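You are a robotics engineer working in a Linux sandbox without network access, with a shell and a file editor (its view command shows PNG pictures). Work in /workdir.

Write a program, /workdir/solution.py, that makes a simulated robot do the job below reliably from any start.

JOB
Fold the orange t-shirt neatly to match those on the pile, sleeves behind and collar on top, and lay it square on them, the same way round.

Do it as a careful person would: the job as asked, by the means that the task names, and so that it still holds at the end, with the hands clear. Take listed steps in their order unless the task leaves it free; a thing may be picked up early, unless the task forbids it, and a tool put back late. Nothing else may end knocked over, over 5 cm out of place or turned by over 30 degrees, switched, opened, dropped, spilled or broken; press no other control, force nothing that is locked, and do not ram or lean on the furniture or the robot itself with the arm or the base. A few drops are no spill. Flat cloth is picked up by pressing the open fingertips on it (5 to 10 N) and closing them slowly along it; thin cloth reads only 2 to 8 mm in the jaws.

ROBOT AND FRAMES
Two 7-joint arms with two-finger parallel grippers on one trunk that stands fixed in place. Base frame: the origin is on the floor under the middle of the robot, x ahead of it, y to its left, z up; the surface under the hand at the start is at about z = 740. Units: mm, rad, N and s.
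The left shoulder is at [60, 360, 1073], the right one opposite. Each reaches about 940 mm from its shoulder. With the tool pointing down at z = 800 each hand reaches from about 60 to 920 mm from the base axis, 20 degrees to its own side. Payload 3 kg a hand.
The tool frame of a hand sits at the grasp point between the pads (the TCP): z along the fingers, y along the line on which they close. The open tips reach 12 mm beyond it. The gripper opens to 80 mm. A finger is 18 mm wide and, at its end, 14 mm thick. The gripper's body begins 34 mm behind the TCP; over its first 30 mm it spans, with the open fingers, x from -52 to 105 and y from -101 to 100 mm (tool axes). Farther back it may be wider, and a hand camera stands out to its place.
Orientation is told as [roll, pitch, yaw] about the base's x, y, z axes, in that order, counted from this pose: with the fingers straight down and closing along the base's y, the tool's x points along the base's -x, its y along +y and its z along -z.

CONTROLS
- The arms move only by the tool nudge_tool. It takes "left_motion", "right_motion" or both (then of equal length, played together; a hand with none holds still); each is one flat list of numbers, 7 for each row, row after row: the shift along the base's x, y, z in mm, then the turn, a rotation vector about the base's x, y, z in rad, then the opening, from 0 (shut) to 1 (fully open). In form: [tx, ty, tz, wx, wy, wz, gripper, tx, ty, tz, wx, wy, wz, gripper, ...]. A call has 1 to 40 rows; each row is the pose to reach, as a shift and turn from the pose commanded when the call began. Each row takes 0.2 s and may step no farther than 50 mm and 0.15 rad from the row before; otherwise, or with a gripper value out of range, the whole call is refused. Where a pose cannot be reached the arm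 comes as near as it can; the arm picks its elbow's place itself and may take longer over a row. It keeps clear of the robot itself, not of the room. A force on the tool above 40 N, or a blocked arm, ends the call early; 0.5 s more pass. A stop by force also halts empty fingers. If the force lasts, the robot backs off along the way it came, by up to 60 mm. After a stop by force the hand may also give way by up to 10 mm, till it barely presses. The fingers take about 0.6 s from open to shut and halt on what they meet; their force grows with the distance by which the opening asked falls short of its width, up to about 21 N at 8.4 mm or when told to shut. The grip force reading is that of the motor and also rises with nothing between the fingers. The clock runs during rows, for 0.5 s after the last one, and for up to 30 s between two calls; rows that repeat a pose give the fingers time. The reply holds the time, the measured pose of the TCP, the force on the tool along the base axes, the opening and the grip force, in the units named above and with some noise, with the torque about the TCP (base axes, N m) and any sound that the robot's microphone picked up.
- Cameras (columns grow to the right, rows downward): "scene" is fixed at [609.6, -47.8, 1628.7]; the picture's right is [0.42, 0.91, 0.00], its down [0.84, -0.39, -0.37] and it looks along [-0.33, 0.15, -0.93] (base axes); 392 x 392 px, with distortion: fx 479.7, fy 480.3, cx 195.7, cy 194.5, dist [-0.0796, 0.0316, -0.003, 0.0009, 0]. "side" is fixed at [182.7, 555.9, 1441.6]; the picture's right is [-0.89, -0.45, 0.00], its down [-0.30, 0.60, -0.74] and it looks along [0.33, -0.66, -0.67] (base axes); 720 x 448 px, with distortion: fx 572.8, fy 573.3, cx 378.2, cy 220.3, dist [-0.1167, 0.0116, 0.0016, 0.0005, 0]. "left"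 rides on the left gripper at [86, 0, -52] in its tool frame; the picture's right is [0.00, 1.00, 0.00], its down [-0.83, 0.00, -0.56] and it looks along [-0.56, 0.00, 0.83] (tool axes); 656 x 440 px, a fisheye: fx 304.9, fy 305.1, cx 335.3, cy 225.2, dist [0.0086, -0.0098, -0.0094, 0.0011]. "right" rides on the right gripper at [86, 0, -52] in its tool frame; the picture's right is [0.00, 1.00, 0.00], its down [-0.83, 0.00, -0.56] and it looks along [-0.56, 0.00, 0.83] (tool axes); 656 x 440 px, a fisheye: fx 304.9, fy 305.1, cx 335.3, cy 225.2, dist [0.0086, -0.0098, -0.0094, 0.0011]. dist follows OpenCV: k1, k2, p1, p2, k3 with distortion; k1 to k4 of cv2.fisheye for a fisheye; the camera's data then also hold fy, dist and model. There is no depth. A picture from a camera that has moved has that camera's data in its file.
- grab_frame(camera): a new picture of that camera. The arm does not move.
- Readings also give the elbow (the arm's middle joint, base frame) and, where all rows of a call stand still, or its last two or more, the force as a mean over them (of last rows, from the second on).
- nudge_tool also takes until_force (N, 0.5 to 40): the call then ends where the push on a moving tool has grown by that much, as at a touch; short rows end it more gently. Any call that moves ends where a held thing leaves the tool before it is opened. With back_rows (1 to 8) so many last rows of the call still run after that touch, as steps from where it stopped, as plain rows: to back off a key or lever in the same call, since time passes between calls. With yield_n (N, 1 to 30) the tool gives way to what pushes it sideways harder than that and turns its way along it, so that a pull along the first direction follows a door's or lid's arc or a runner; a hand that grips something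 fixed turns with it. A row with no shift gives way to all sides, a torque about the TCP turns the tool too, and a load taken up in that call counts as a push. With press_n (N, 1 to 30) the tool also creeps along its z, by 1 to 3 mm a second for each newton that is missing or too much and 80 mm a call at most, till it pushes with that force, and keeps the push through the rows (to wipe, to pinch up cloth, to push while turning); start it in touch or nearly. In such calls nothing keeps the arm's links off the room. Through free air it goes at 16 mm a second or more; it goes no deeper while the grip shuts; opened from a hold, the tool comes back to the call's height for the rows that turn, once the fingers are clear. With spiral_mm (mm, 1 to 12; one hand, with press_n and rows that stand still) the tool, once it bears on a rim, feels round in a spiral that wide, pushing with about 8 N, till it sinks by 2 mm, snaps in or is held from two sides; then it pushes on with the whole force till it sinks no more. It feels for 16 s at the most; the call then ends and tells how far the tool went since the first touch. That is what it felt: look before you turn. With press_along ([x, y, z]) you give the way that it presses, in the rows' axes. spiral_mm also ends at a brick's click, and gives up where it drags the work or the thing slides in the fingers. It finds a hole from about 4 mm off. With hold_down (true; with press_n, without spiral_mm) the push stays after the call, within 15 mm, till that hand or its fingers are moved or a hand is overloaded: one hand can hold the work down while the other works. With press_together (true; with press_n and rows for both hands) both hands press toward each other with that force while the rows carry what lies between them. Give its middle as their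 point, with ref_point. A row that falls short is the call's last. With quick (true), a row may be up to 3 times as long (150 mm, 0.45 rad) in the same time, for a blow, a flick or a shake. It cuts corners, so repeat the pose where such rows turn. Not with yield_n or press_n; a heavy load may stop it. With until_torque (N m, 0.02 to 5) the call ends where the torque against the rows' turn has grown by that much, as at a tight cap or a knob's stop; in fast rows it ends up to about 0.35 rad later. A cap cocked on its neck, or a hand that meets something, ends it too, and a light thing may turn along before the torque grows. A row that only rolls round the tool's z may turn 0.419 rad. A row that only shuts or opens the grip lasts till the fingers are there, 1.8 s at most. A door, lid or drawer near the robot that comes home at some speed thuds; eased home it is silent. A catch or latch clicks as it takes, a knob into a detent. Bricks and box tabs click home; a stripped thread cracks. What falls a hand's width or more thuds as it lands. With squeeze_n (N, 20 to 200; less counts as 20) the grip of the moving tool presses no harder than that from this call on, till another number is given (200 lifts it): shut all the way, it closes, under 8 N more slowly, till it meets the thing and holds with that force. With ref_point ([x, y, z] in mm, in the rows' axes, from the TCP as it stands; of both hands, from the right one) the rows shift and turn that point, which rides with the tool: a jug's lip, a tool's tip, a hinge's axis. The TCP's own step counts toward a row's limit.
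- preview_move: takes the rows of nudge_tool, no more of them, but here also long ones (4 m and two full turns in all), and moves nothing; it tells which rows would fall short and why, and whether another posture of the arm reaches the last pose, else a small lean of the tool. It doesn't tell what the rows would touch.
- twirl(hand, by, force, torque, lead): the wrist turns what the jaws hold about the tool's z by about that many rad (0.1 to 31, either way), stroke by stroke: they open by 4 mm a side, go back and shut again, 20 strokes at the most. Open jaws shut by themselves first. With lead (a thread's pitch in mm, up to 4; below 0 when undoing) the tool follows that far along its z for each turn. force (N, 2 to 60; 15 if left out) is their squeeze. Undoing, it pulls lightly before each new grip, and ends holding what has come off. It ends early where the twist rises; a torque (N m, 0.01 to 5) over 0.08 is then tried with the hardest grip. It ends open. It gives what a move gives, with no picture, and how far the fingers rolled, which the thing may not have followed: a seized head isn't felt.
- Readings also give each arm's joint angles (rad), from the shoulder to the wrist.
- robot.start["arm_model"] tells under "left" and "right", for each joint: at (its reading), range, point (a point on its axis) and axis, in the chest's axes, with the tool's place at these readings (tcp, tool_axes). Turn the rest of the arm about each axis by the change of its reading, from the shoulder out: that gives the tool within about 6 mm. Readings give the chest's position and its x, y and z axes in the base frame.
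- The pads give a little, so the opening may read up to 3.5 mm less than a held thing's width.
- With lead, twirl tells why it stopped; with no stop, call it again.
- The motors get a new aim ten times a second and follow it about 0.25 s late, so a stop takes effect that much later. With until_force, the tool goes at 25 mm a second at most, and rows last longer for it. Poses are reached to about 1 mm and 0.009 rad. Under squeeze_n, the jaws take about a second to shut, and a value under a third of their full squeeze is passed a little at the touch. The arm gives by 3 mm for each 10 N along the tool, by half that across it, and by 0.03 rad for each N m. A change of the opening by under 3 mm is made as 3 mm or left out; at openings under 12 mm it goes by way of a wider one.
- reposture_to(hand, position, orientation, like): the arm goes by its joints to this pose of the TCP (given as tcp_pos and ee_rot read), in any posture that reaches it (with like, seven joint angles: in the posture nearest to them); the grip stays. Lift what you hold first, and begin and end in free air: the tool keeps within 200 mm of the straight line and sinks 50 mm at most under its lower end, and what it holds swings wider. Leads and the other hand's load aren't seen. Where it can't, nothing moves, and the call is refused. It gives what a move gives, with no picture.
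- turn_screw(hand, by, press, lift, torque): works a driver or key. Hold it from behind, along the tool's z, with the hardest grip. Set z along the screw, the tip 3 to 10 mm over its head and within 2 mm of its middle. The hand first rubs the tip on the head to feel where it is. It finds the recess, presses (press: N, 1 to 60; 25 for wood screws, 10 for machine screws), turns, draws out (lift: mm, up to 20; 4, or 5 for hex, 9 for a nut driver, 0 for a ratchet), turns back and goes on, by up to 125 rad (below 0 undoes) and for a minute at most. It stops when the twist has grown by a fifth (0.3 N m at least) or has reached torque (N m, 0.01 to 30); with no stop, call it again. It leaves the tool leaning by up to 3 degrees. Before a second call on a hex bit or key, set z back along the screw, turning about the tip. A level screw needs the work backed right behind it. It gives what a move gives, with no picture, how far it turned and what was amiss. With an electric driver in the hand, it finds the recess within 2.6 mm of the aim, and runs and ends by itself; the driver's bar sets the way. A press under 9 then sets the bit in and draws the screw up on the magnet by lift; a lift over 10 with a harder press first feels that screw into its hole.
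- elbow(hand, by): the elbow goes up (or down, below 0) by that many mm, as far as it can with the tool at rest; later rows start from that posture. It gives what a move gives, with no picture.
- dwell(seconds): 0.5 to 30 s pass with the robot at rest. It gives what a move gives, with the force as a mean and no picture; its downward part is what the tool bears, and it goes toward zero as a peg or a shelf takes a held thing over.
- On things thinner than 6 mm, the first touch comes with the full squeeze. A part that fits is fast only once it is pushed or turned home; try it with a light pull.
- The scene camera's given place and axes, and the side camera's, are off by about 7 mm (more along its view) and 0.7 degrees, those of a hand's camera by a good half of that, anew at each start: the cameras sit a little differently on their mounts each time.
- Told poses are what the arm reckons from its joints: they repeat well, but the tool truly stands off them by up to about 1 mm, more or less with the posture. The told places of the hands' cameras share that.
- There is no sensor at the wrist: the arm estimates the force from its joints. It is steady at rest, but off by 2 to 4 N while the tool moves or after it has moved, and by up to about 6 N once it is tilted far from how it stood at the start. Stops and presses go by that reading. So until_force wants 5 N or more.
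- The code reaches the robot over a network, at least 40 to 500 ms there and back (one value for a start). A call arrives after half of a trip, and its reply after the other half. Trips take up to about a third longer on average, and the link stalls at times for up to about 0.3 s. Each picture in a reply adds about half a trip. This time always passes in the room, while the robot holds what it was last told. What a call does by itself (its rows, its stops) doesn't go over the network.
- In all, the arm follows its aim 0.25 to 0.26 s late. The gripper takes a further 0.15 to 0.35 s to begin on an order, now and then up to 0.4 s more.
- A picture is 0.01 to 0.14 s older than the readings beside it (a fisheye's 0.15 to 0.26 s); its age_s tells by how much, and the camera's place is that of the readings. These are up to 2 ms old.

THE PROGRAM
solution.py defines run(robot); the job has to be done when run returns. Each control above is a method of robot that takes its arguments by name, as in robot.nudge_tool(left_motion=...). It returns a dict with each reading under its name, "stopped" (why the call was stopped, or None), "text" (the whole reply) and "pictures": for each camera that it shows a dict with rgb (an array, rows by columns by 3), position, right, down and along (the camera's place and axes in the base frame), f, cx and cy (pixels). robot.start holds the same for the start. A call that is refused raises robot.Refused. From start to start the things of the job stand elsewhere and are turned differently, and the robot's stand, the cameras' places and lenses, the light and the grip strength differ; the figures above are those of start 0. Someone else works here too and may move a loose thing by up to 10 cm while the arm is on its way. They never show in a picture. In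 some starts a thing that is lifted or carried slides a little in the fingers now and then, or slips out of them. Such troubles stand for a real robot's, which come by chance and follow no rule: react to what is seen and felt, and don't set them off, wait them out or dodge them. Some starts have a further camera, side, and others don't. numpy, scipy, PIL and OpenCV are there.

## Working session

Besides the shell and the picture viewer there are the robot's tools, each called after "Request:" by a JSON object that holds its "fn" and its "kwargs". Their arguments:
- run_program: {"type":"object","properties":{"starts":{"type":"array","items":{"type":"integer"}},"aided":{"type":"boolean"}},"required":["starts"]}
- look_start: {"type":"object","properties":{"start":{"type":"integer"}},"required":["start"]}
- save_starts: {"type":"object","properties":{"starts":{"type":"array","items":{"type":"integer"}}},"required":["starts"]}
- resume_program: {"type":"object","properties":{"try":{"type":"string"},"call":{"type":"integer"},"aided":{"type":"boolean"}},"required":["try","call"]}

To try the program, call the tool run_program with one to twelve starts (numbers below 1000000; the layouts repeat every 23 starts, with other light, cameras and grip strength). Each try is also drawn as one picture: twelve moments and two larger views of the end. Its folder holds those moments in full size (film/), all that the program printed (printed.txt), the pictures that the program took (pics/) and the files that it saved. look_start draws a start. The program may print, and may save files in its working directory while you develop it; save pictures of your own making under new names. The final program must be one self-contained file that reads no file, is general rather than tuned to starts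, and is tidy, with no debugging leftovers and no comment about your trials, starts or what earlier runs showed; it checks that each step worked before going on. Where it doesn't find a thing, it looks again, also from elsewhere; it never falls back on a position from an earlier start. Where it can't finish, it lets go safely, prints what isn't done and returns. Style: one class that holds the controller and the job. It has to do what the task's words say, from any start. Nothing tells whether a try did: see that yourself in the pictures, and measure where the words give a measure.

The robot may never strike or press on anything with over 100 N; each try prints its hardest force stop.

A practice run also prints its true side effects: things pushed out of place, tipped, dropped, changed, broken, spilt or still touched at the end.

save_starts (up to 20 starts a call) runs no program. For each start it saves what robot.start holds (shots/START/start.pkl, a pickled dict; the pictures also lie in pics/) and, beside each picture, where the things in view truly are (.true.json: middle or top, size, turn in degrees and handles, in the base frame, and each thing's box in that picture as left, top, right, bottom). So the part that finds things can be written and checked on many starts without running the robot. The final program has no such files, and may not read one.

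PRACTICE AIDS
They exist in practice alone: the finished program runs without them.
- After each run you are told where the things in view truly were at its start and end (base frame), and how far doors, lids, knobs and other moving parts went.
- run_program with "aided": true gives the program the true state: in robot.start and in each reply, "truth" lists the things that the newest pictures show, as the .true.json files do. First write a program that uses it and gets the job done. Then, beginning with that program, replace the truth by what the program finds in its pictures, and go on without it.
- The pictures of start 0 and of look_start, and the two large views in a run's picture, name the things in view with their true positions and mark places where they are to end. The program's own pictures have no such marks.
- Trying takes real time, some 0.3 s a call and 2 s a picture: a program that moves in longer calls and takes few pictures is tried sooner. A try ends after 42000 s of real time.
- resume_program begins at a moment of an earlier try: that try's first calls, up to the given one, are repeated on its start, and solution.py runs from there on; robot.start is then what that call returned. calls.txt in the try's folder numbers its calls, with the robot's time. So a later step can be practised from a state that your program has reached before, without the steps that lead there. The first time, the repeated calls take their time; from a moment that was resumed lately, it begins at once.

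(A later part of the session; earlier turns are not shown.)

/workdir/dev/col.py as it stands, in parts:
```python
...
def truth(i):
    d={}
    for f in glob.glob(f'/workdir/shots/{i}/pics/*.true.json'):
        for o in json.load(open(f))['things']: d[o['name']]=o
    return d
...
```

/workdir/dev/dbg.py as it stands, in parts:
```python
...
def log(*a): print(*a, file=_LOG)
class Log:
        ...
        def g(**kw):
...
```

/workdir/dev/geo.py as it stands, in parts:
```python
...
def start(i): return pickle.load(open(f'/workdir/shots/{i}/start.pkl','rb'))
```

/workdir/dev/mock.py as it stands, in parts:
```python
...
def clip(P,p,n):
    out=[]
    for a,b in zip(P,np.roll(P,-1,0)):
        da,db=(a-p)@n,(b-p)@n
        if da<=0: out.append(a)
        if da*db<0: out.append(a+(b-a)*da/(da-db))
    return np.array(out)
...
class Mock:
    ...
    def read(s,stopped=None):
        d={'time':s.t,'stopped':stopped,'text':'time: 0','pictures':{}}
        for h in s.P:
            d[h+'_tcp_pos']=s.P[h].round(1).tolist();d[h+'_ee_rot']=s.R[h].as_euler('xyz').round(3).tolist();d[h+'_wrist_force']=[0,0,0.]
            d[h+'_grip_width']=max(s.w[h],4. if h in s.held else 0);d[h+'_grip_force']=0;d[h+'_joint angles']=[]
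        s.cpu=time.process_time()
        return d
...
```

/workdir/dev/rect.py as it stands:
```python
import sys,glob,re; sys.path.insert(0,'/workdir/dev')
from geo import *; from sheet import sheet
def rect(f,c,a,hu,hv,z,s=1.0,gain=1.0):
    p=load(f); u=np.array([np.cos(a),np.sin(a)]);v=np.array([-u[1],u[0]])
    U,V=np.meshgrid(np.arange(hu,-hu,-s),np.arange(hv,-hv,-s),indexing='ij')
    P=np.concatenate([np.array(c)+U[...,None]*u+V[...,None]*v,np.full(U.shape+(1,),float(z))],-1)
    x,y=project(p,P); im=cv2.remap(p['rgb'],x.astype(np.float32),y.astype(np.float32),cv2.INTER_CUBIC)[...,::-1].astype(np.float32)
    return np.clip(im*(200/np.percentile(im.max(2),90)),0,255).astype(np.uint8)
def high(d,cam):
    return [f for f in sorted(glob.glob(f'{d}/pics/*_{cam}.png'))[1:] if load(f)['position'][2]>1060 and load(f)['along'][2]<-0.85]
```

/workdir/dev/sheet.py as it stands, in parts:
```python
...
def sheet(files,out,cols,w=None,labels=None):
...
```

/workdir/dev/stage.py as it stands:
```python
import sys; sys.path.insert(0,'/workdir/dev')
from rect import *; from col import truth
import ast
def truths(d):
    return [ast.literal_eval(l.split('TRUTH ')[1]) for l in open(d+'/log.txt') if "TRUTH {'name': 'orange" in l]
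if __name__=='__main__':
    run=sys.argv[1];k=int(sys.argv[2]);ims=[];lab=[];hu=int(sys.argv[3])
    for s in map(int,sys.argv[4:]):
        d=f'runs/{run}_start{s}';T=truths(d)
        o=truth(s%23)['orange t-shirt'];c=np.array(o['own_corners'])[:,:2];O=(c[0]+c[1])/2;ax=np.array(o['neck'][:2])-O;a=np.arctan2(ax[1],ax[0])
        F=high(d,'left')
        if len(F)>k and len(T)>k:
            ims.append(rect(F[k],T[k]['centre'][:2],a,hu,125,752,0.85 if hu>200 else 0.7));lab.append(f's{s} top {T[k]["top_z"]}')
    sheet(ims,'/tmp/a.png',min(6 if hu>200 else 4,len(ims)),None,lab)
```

```bash
cd /workdir; sed -n 322,366p dev/core.py; cat dev/geo.py dev/col.py; ls runs/009_start0 runs/009_start0/film runs/009_start0/pics; tail -30 runs/009_start0/log.txt | cut -c1-330
```

```text
        points = points[::max(1, len(points) // 250)]

        def build(x):
            scale = x[3] if self.scale is None else self.scale
            half = PATTERN * scale
            shirt = frame(x[:2], x[2], half=half, scale=scale,
                          creases={side: x[4 + 2 * k:6 + 2 * k] for k, side in enumerate(folded)})
            local = shirt.local(points)
            gap = polygon_distance(local, np.vstack([half, half[-2::-1] * [1, -1]]))
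            for side, (low, high) in shirt.creases.items():
                gap = np.maximum(gap, side * local[:, 1] - low - (high - low) * local[:, 0] / half[-1, 0])
            return shirt, gap

        middle = guess.local(points).mean(0)
        start = [*guess.origin, guess.angle, 1.0] + [95.0, 95.0] * len(folded)
        best = None
        for shift in ([0, 0], middle - [255, -40 * sum(folded)]):
            start[:2] = guess.world(shift)
            fit = least_squares(lambda x: np.append(build(x)[1], 20 * (x[3] - 1)), start, loss="soft_l1", f_scale=2,
                                x_scale=[1, 1, 0.005, 0.005] + [1, 1] * len(folded), max_nfev=40)
            if best is None or fit.cost < best.cost:
                best = fit
            if np.percentile(np.abs(best.fun), 90) < 4:
                break
        shirt, gap = build(best.x)
        shirt.misfit, shirt.jut = np.percentile(np.abs(gap), 90), np.sort(gap)[-3]
        return shirt

    def survey(self, middle, size, z, pile_too=False):
        """Look down on the shirt with the left hand and return its outline."""
        height = 230 + 0.5 * size
        goals = {"left": self.viewpoint(middle, height, 0.3 * size, 40)}
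        if pile_too:
            goals["right"] = self.viewpoint(self.pile_middle, 380, 50)
        else:
            goals["right"] = (at([max(middle[0] - 60, 420), middle[1] - 290], TABLE + 240), yaw(0), OPEN)
        self.go(hop=20, **goals)
        picture = self.picture("left")
        if pile_too:
            self.measure_pile(self.picture("right"))
        return self.outline(picture, orange, z)

    def measure_pile(self, picture):
        points = self.outline(picture, blue, self.pile_top - 8)
        angle = np.radians(cv2.minAreaRect(points.astype(np.float32))[2])
import numpy as np,cv2,json,pickle
def project(p,P):
    P=np.asarray(P,float); d=P-np.asarray(p['position'])
    x=d@np.asarray(p['right']);y=d@np.asarray(p['down']);z=d@np.asarray(p['along'])
    k=p['dist']
    if p['model']=='fisheye':
        r=np.hypot(x,y)+1e-9;t=np.arctan2(r,z);t2=t*t
        td=t*(1+t2*(k[0]+t2*(k[1]+t2*(k[2]+t2*k[3]))))
        u=x/r*td;v=y/r*td; ok=t<1.15
    else:
        zz=np.maximum(z,1e-6);a=x/zz;b=y/zz;r2=a*a+b*b;g=1+r2*(k[0]+r2*(k[1]+r2*k[4]))
        u=a*g+2*k[2]*a*b+k[3]*(r2+2*a*a);v=b*g+k[2]*(r2+2*b*b)+2*k[3]*a*b; ok=(z>0)&(r2<1.2)
    return np.where(ok,p['f']*u+p['cx'],-9),np.where(ok,p['fy']*v+p['cy'],-9)
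def top(p,z,x0=150,x1=900,y0=-650,y1=500,s=1.0):
    xs=np.arange(x1,x0,-s);ys=np.arange(y1,y0,-s)
    X,Y=np.meshgrid(xs,ys,indexing='ij')
    u,v=project(p,np.stack([X,Y,np.full_like(X,z)],-1))
    return cv2.remap(p['rgb'],u.astype(np.float32),v.astype(np.float32),cv2.INTER_CUBIC)
def grid(im,x1,y1,s,step=50):
    im=im.copy();H,W=im.shape[:2]
    for x in range(int(x1//step*step),int(x1-H*s),-step):
        r=int(round((x1-x)/s));cv2.line(im,(0,r),(8,r),(255,255,255),1);cv2.putText(im,str(x),(10,r+4),0,0.35,(255,255,255),1)
        for y in range(int(y1//step*step),int(y1-W*s),-step):
            cv2.circle(im,(int(round((y1-y)/s)),r),1,(0,255,255),-1)
    for y in range(int(y1//step*step),int(y1-W*s),-step):
        c=int(round((y1-y)/s));cv2.putText(im,str(y),(c-12,12),0,0.35,(255,255,255),1)
    return im
def load(f):
    p=json.load(open(f[:-4]+'.json'));p['rgb']=cv2.imread(f)[...,::-1].copy();return p
def start(i): return pickle.load(open(f'/workdir/shots/{i}/start.pkl','rb'))
from geo import *
import glob
def truth(i):
    d={}
    for f in glob.glob(f'/workdir/shots/{i}/pics/*.true.json'):
        for o in json.load(open(f))['things']: d[o['name']]=o
    return d
if __name__=='__main__':
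  for i in range(23):
    s=start(i);T=truth(i)
    for cam in('left','right'):
        p=s['pictures'][cam];im=cv2.GaussianBlur(p['rgb'].astype(np.float32),(0,0),2)
        def col(P):
            u,v=project(p,P)
            if 0<=u<656 and 0<=v<440: return im[int(v),int(u)].round().astype(int).tolist()
        o=T['orange t-shirt'];n=np.array(o['neck']);b=np.array(T['folded blue t-shirt']['centre'])
        print(i,cam[0],'or',col(n-[80,0,0]),'tab',col(n+[70,0,0]),'blue',col(b+[60,0,10]),'tab2',col(b+[200,0,-30]))
runs/009_start0:
calls.txt
film
film.png
log.txt
pics
printed.txt
solution.py

runs/009_start0/film:
00_0s.png
01_18s.png
02_33s.png
03_38s.png
04_53s.png
05_71s.png
06_83s.png
07_96s.png
08_110s.png
09_117s.png
10_134s.png
11_142s.png

runs/009_start0/pics:
000_left.json
000_left.png
000_right.json
000_right.png
000_scene.json
000_scene.png
000_side.json
000_side.png
003_left.json
003_left.png
004_right.json
004_right.png
008_right.json
008_right.png
009_left.json
009_left.png
021_left.json
021_left.png
024_left.json
024_left.png
025_right.json
025_right.png
037_left.json
037_left.png
041_left.json
041_left.png
042_right.json
042_right.png
047_left.json
047_left.png
048_right.json
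048_right.png
050_left.json
050_left.png
051_right.json
051_right.png
058_left.json
058_left.png
061_left.json
061_left.png
062_right.json
062_right.png
068_left.json
068_left.png
069_right.json
069_right.png
072_left.json
072_left.png
073_right.json
073_right.png
080_left.json
080_left.png
081_right.json
081_right.png
085_right.json
085_right.png
089_right.json
089_right.png
093_left.json
093_left.png
094_right.json
094_right.png
096_left.json
096_left.png
097_right.json
097_right.png
102_right.json
102_right.png
103_left.json
103_left.png
{'origin': [672.7, 103.6], 'angle': 178.4, 'length': 246.2, 'width': 191.6, 'taper': 20.1, 'skew': 3.7, 'collar': -3.7, 'jut': 4.9} {'origin': [365.4, -380.5], 'angle': 22.1, 'length': 214.3, 'width': 174.0, 'taper': 14.3, 'skew': 0.8, 'collar': 0.8, 'jut': 1.6}
   TRUTH {'name': 'orange t-shirt', 'centre': [569.0, 109.0, 753.0], 'corners': [[441.0, 24.0, 750.0], [661.0, 24.0, 761.0], [668.0, 196.0, 774.0], [452.0, 206.0, 747.0]], 'top_z': 777.0, 'own_corners': [[488.0, 57.0, 745.0], [505.0, 162.0, 741.0], [515.0, 69.0, 759.0], [524.0, 152.0, 754.0]], 'lies_open': 0.31, 'neck': [440.0, 
   TRUTH {'name': 'folded blue t-shirt', 'centre': [467.0, -339.0, 771.0], 'size': [189.0, 229.0, 21.0], 'yaw': -69.0, 'tilt': 0, 'foot_top_z': [761.0, 782.0]}
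   TRUTH {'name': 'folded green t-shirt', 'centre': [476.0, -331.0, 750.0], 'size': [189.0, 229.0, 21.0], 'yaw': -71.0, 'tilt': 0, 'foot_top_z': [738.0, 762.0]}
#67 t=113.8 real=3597 rows=15  | l [479.9, 484.4, 997.7] r[-1, -23, -90] Fz2.8 w79.9 g0 j[-0.0, -0.1, -0.4, 2.4, 0.4, 1.1, -2.2]
#68 t=117.0 real=3606 rows=13  | r [659.0, 102.5, 802.9] r[8, 0, 88] Fz1.7 w49.9 g0 j[0.3, 1.2, 0.6, 1.0, -0.5, 1.2, -0.7]
#69 grab_frame {'camera': 'right'}
   drift right [1.9 4.2] 3.0 395
#70 t=118.2 real=3622 rows=2  | r [660.8, 107.2, 762.9] r[7, -1, 88] Fz0.3 w49.9 g0 j[0.4, 1.3, 0.6, 0.9, -0.5, 1.1, -0.7]
#71 t=124.2 real=3776 rows=26  | r [637.3, 108.2, 755.7] r[7, -1, 88] Fz7.4 w6.5 g17 j[0.3, 1.2, 0.6, 1.1, -0.5, 1.0, -0.7]
#72 grab_frame {'camera': 'right'}
#73 t=126.2 real=3822 rows=6  | r [635.6, 107.6, 855.9] r[0, 1, 88] Fz-2.1 w6.2 g16 j[0.3, 1.0, 0.6, 1.3, -0.5, 1.0, -0.6]
#74 t=133.6 real=3988 rows=34  | r [558.2, -302.2, 856.0] r[0, 0, -68] Fz-0.3 w5.5 g15 j[0.0, 0.2, 0.1, 2.4, -0.0, 0.5, 1.3]
#75 grab_frame {'camera': 'left'}
#76 grab_frame {'camera': 'right'}
   TRUTH {'name': 'orange t-shirt', 'centre': [605.0, -288.0, 782.0], 'corners': [[510.0, -260.0, 810.0], [572.0, -390.0, 846.0], [747.0, -304.0, 747.0], [637.0, -147.0, 745.0]], 'top_z': 866.0, 'own_corners': [[605.0, -203.0, 744.0], [682.0, -315.0, 742.0], [617.0, -230.0, 750.0], [653.0, -308.0, 747.0]], 'lies_open': 0.24, 'ne
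   TRUTH {'name': 'folded blue t-shirt', 'centre': [467.0, -339.0, 771.0], 'size': [189.0, 229.0, 21.0], 'yaw': -69.0, 'tilt': 0, 'foot_top_z': [761.0, 782.0]}
   TRUTH {'name': 'folded green t-shirt', 'centre': [476.0, -331.0, 750.0], 'size': [189.0, 229.0, 21.0], 'yaw': -71.0, 'tilt': 0, 'foot_top_z': [738.0, 762.0]}
#77 t=135.9 real=4063 rows=7  | r [390.2, -370.3, 804.7] r[0, 0, -68] Fz1.7 w5.5 g15 j[-0.1, 0.1, 0.0, 2.9, 0.0, 0.1, 1.1]
#78 grab_frame {'camera': 'left'}
#79 grab_frame {'camera': 'right'}
#80 t=137.8 real=4118 rows=1  | r [390.3, -370.2, 804.7] r[0, 0, -68] Fz1.2 w49.7 g0 j[-0.1, 0.1, 0.0, 2.9, 0.0, 0.1, 1.1]
#81 t=139.0 real=4143 rows=3  | r [389.7, -370.3, 893.6] r[0, 0, -68] Fz0.7 w49.7 g0 j[-0.1, -0.3, 0.1, 2.9, 0.1, 0.5, 1.1]
#82 t=141.8 real=4149 rows=11  | r [477.7, -340.1, 1038.9] r[0, 20, 0] Fz1.7 w79.7 g0 j[0.1, -0.1, -0.0, 2.3, 0.0, 1.4, 0.0]
#83 grab_frame {'camera': 'right'}
#84 grab_frame {'camera': 'left'}
   TRUTH {'name': 'orange t-shirt', 'centre': [473.0, -342.0, 794.0], 'corners': [[364.0, -302.0, 791.0], [410.0, -459.0, 803.0], [611.0, -384.0, 772.0], [535.0, -203.0, 783.0]], 'top_z': 821.0, 'own_corners': [[522.0, -252.0, 786.0], [563.0, -358.0, 785.0], [502.0, -279.0, 810.0], [533.0, -359.0, 791.0]], 'lies_open': 0.29, 'ne
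   TRUTH {'name': 'folded blue t-shirt', 'centre': [465.0, -340.0, 771.0], 'size': [189.0, 229.0, 21.0], 'yaw': -69.0, 'tilt': 0, 'foot_top_z': [761.0, 782.0]}
   TRUTH {'name': 'folded green t-shirt', 'centre': [476.0, -331.0, 750.0], 'size': [189.0, 229.0, 21.0], 'yaw': -71.0, 'tilt': 0, 'foot_top_z': [738.0, 762.0]}
{'origin': [379.9, -380.5], 'angle': 22.3, 'length': 214.2, 'width': 186.0, 'taper': 31.4, 'skew': 5.8, 'collar': 9.4, 'jut': 5.9} [13.39779228 -5.52404934]
```

View /workdir/start0/pics/000_scene.png

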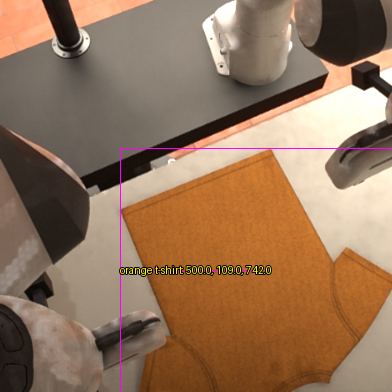

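View /workdir/runs/009_start0/film.png

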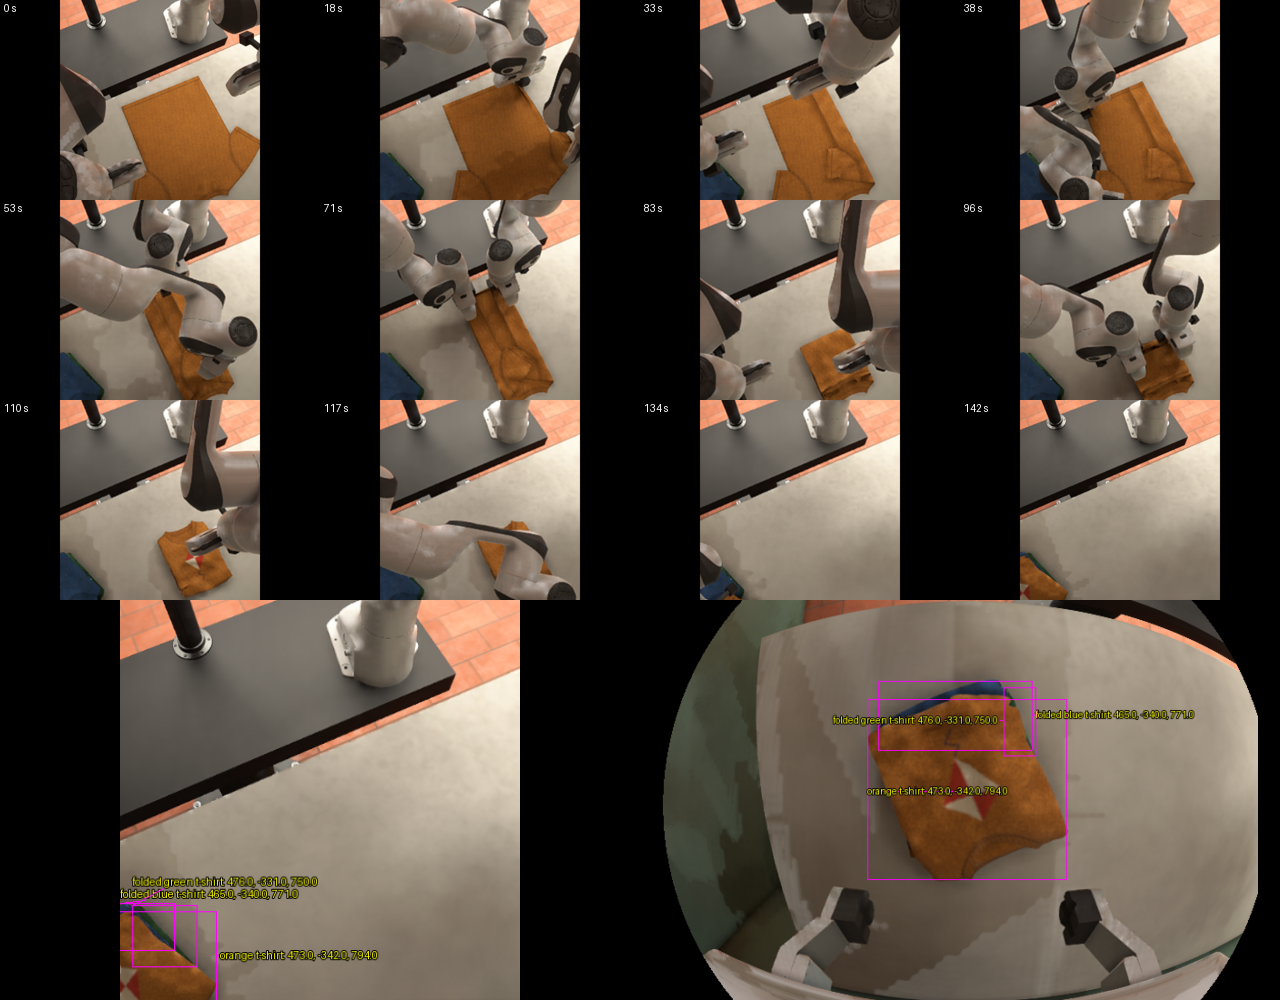

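```bash
cd /workdir; python3 - <<'E'
import sys; sys.path.insert(0,'dev')
from col import *
for i in range(23):
    T=truth(i);o=T['orange t-shirt'];c=np.array(o['own_corners'])[:,:2];O=(c[0]+c[1])/2;ax=np.array(o['neck'][:2])-O
    b=T['folded blue t-shirt'];g=T['folded green t-shirt']
    print(i,'hem',O.round(),'ang %.0f'%np.degrees(np.arctan2(ax[1],ax[0])),'len %.0f'%np.linalg.norm(ax),'| pile',b['centre'][:2],'ang',b['yaw']+90,'green',(np.array(g['centre'][:2])-b['centre'][:2]),g['yaw']+90, list(T)[3:], 'side' in start(i)['pictures'])
print(json.dumps(truth(0)))
E
sed -n 300,322p dev/core.py
```

```text
0 hem [268. 116.] ang -2 len 435 | pile [467.0, -339.0] ang 21.0 green [9. 8.] 19.0 [] True
1 hem [365.  53.] ang 8 len 434 | pile [568.0, -337.0] ang -2.0 green [10.  1.] -5.0 [] True
2 hem [306.  98.] ang 3 len 435 | pile [422.0, -352.0] ang 2.0 green [10.  4.] -1.0 [] True
3 hem [324. -36.] ang 9 len 434 | pile [511.0, -443.0] ang -11.0 green [10. -2.] -14.0 [] True
4 hem [248.  -2.] ang 9 len 434 | pile [497.0, -422.0] ang -21.0 green [10.  3.] -23.0 [] True
5 hem [324. -14.] ang 14 len 434 | pile [556.0, -402.0] ang 27.0 green [6. 4.] 25.0 [] True
6 hem [318. 122.] ang -1 len 435 | pile [399.0, -344.0] ang 12.0 green [11. 12.] 9.0 [] True
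7 hem [343. 106.] ang -3 len 435 | pile [525.0, -375.0] ang 24.0 green [8. 6.] 22.0 [] True
8 hem [338. -87.] ang 5 len 434 | pile [601.0, -464.0] ang 25.0 green [7. 6.] 22.0 [] True
9 hem [360. -12.] ang 16 len 435 | pile [559.0, -418.0] ang -2.0 green [10.  0.] -5.0 [] True
10 hem [282.  60.] ang -5 len 434 | pile [443.0, -367.0] ang -7.0 green [10. -3.] -9.0 [] True
11 hem [269.   1.] ang 9 len 434 | pile [379.0, -379.0] ang 1.0 green [10.  4.] -1.0 [] True
12 hem [274.  10.] ang 1 len 435 | pile [402.0, -403.0] ang -29.0 green [8. 4.] -31.0 [] True
13 hem [260. -20.] ang 8 len 435 | pile [456.0, -445.0] ang -25.0 green [9. 5.] -28.0 [] True
14 hem [275. -83.] ang 12 len 434 | pile [415.0, -462.0] ang 5.0 green [12.  7.] 3.0 [] True
15 hem [300.  60.] ang -5 len 434 | pile [515.0, -392.0] ang -14.0 green [ 9. -1.] -16.0 [] True
16 hem [260.  31.] ang 5 len 434 | pile [397.0, -381.0] ang 23.0 green [7. 7.] 20.0 [] True
17 hem [323. -58.] ang 19 len 434 | pile [376.0, -429.0] ang 15.0 green [10. 12.] 12.0 [] True
18 hem [344. -90.] ang 8 len 435 | pile [605.0, -445.0] ang -2.0 green [10.  1.] -5.0 [] True
19 hem [273.  -2.] ang 6 len 435 | pile [529.0, -427.0] ang 32.0 green [5. 6.] 29.0 [] True
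20 hem [310.  -0.] ang 9 len 435 | pile [379.0, -380.0] ang 3.0 green [11.  6.] 0.0 [] True
21 hem [294.  31.] ang 1 len 435 | pile [426.0, -367.0] ang 2.0 green [10.  5.] -1.0 [] True
22 hem [321. 166.] ang -3 len 435 | pile [567.0, -346.0] ang -10.0 green [10. -2.] -13.0 [] True
{"orange t-shirt": {"name": "orange t-shirt", "centre": [500.0, 109.0, 742.0], "corners": [[263.0, -50.0, 742.0], [607.0, -147.0, 743.0], [623.0, 358.0, 743.0], [274.0, 283.0, 742.0]], "top_z": 749.0, "own_corners": [[263.0, -50.0, 742.0], [274.0, 283.0, 742.0], [623.0, 358.0, 743.0], [607.0, -147.0, 743.0]], "lies_open": 1.0, "neck": [703.0, 103.0, 742.0], "box": [54, -52, 388, 255]}, "folded blue t-shirt": {"name": "folded blue t-shirt", "centre": [467.0, -339.0, 771.0], "size": [189.0, 229.0, 21.0], "yaw": -69.0, "tilt": 0, "foot_top_z": [761.0, 782.0], "box": [-3, 56, 78, 209]}, "folded green t-shirt": {"name": "folded green t-shirt", "centre": [476.0, -331.0, 750.0], "size": [189.0, 229.0, 21.0], "yaw": -71.0, "tilt": 0, "foot_top_z": [738.0, 762.0], "box": [1, 56, 86, 206]}}
            pixels = contour[::3, 0] / 2 - 0.25
            col, row = (pixels - [picture["cx"], picture["cy"]]).T
            pad = 0.5 * self.reading[picture_hand(picture, self) + "_grip_width"] * 2.9
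            clear = (row < 68) | ((np.abs(col) < pad - 36) & (row < 170)) | ((np.abs(col) > pad + 110) & (row < 130))
            free = clear & (pixels[:, 1] > 2) & (pixels[:, 0] < mask.shape[1] / 2 - 4) & (np.hypot(col, row) < 318)
            if free.sum() < 20:
                continue
            way = rays(picture, pixels[free])
            way = way[way[:, 2] < -0.25]
            points = (picture["position"] + way * (z - picture["position"][2]) / way[:, 2:])[:, :2]
            if len(points) >= 20 and (np.abs(points.mean(0) - [575, 0]) < [375, 680]).all():
                return points
        return None

    def viewpoint(self, target, height, back, beside=0.0):
        """The hand's pose for its camera to look down on a point of the table from behind."""
        turn = Rotation.from_euler("y", CAMERA_TILT - np.arctan2(back, height) - 0.13)
        eye = at(target + [-back, beside], TABLE + height)
        return eye - turn.apply(TOOL_DOWN @ CAMERA), turn, OPEN

    def fit_shirt(self, points, guess, folded=()):
        """Fit the pattern, less the sides that are folded in, to an outline."""
        points = points[::max(1, len(points) // 250)]
```

```bash
cd /workdir; python3 - <<'E'
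import sys; sys.path.insert(0,'dev')
from rect import *; from col import truth
ims=[];lab=[]
for s in (0,1,19,6,18):
    d=f'runs/009_start{s}'
    R=sorted(glob.glob(d+'/pics/*_right.png'));L=sorted(glob.glob(d+'/pics/*_left.png'))
    b=truth(s)['folded blue t-shirt']
    ok='FAILED' not in open(d+'/printed.txt').read()
    print(s,ok)
    if not ok: continue
    for f in R[-4:-1]:
        im=cv2.imread(f)[100:440,130:530];ims.append(cv2.resize(np.clip(im*1.3,0,255).astype(np.uint8),(320,272)));lab.append(f's{s} '+f[-13:])
    ims.append(rect(R[-1],b['centre'][:2],np.radians(b['yaw']+90),136,160,790,1.0));lab.append('end')
sheet(ims,'/tmp/a.png',4,None,lab)
E
```

```text
0 True
1 True
19 True
6 True
18 True
```

View /tmp/a.png

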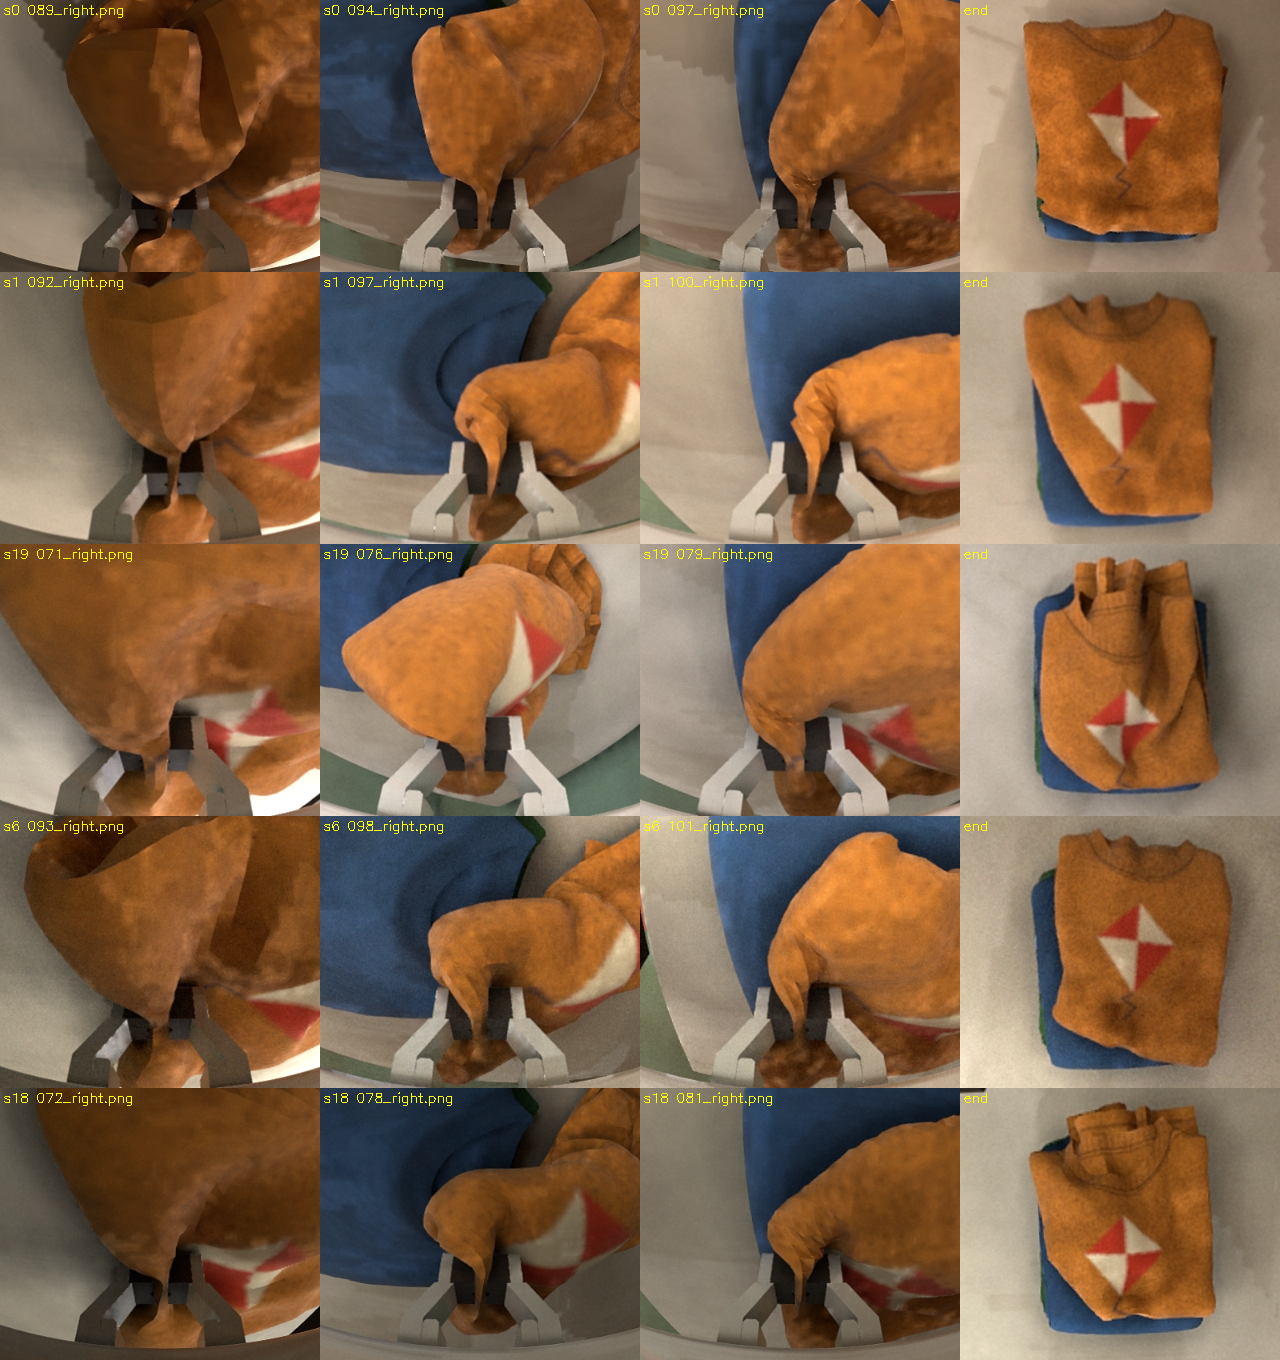

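```bash
cd /workdir; python3 - <<'E'
import sys; sys.path.insert(0,'dev')
from stage import *
for s in (3,11,8,12,17,18,19):
    d=f'runs/009_start{s}';T=truths(d)
    L=[l for l in open(d+'/log.txt') if l.startswith("{'origin'") and "'length'" in l]
    t=T[2];c=np.array(t['own_corners'])[:,:2];O=(c[0]+c[1])/2;ax=np.array(t['neck'][:2])-O;u=ax/np.linalg.norm(ax);v=np.array([-u[1],u[0]]);A=np.array([u,v]).T
    b=T[3]
    print(s,'strip neck %.0f'%np.linalg.norm(ax),'hem',((c[:2]-O)@A).round().tolist(),'| bundle hem',((np.array(b['own_corners'])[:2,:2]-O)@A).round().tolist(),'neck',((b['neck'][:2]-O)@A).round(),b['neck'][2],'corners',((np.array(b['corners'])[:,:2]-O)@A).round().tolist(),b['top_z'])
    print('    ',L[1][:170].strip());print('    ',L[2][:140].strip())
E
python3 dev/stage.py 009 3 140 3 11 8 12 17 18 19; python3 dev/stage.py 009 2 250 3 11 8 12 17 18; cp /tmp/a.png /tmp/b.png;python3 dev/stage.py 009 3 140 3 11 8 12 17 18 19
```

```text
3 strip neck 429 hem [[1.0, -29.0], [-1.0, 29.0]] | bundle hem [[29.0, -39.0], [26.0, 24.0]] neck [48. -0.] 754.0 corners [[22.0, 86.0], [27.0, -102.0], [236.0, -96.0], [235.0, 93.0]] 781.0
     {'origin': [318.9, -33.6], 'angle': 8.4, 'length': 434.8, 'width': 185.5, 'taper': -7.5, 'skew': -0.4, 'collar': 5.7, 'jut': 1.9}
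     {'origin': [563.5, 2.0], 'angle': 190.7, 'length': 219.1, 'width': 186.7, 'taper': -2.9, 'skew': -0.0, 'collar': 30.1, 'jut': 5.2} {'origin'
11 strip neck 426 hem [[-0.0, -28.0], [0.0, 28.0]] | bundle hem [[68.0, -42.0], [70.0, 19.0]] neck [100.  -8.] 749.0 corners [[66.0, 84.0], [69.0, -100.0], [278.0, -100.0], [280.0, 79.0]] 776.0
     {'origin': [264.1, -5.1], 'angle': 8.6, 'length': 432.7, 'width': 181.6, 'taper': 3.7, 'skew': 0.7, 'collar': 11.5, 'jut': 2.3}
     {'origin': [551.8, 30.4], 'angle': 188.1, 'length': 221.1, 'width': 186.4, 'taper': 1.4, 'skew': -0.1, 'collar': -30.0, 'jut': 1.4} {'origin
8 strip neck 428 hem [[1.0, -25.0], [-1.0, 25.0]] | bundle hem [[3.0, -28.0], [4.0, 30.0]] neck [35.  6.] 754.0 corners [[3.0, 95.0], [-1.0, -88.0], [214.0, -94.0], [224.0, 84.0]] 779.0
     {'origin': [338.4, -79.5], 'angle': 3.2, 'length': 435.0, 'width': 177.5, 'taper': -5.5, 'skew': -1.1, 'collar': 12.2, 'jut': 3.6}
     {'origin': [565.8, -72.2], 'angle': 180.6, 'length': 228.2, 'width': 183.8, 'taper': -3.3, 'skew': -0.0, 'collar': -34.9, 'jut': 2.6} {'orig
12 strip neck 429 hem [[-1.0, -30.0], [1.0, 30.0]] | bundle hem [[73.0, -39.0], [72.0, 26.0]] neck [101.  -6.] 746.0 corners [[69.0, 91.0], [70.0, -98.0], [284.0, -94.0], [288.0, 94.0]] 781.0
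     {'origin': [270.9, 15.1], 'angle': -0.0, 'length': 436.3, 'width': 184.1, 'taper': -7.9, 'skew': 0.5, 'collar': -1.0, 'jut': 2.2}
     {'origin': [565.7, 14.4], 'angle': 181.5, 'length': 223.3, 'width': 185.3, 'taper': -0.0, 'skew': 2.4, 'collar': 13.5, 'jut': 4.8} {'origin'
17 strip neck 429 hem [[-0.0, -23.0], [0.0, 23.0]] | bundle hem [[24.0, -21.0], [23.0, 39.0]] neck [62. -1.] 751.0 corners [[19.0, 96.0], [24.0, -87.0], [238.0, -86.0], [227.0, 97.0]] 773.0
     {'origin': [312.2, -59.3], 'angle': 17.9, 'length': 446.2, 'width': 182.2, 'taper': -3.6, 'skew': -0.7, 'collar': 3.3, 'jut': 2.5}
     {'origin': [554.6, 25.6], 'angle': 198.0, 'length': 224.7, 'width': 182.5, 'taper': 2.5, 'skew': -3.1, 'collar': -26.4, 'jut': 3.7} {'origin
18 strip neck 427 hem [[-1.0, -27.0], [1.0, 27.0]] | bundle hem [[8.0, -34.0], [6.0, 32.0]] neck [25. -1.] 752.0 corners [[4.0, 95.0], [4.0, -94.0], [217.0, -93.0], [218.0, 95.0]] 777.0
     {'origin': [348.5, -88.7], 'angle': 7.9, 'length': 438.1, 'width': 184.7, 'taper': 2.1, 'skew': 1.1, 'collar': 0.3, 'jut': 3.3}
     {'origin': [565.6, -57.7], 'angle': 187.9, 'length': 219.1, 'width': 188.1, 'taper': -1.0, 'skew': -2.2, 'collar': -0.1, 'jut': 2.5} {'origi
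19 strip neck 429 hem [[-0.0, -29.0], [0.0, 29.0]] | bundle hem [[68.0, -29.0], [70.0, 31.0]] neck [97. -4.] 755.0 corners [[66.0, 94.0], [64.0, -93.0], [276.0, -91.0], [277.0, 95.0]] 781.0
     {'origin': [276.4, -1.0], 'angle': 6.2, 'length': 436.9, 'width': 182.0, 'taper': -9.3, 'skew': -0.3, 'collar': 2.2, 'jut': 2.0}
     {'origin': [562.1, 31.0], 'angle': 185.7, 'length': 220.2, 'width': 183.8, 'taper': 1.3, 'skew': -2.0, 'collar': 0.2, 'jut': 3.5} {'origin':
```

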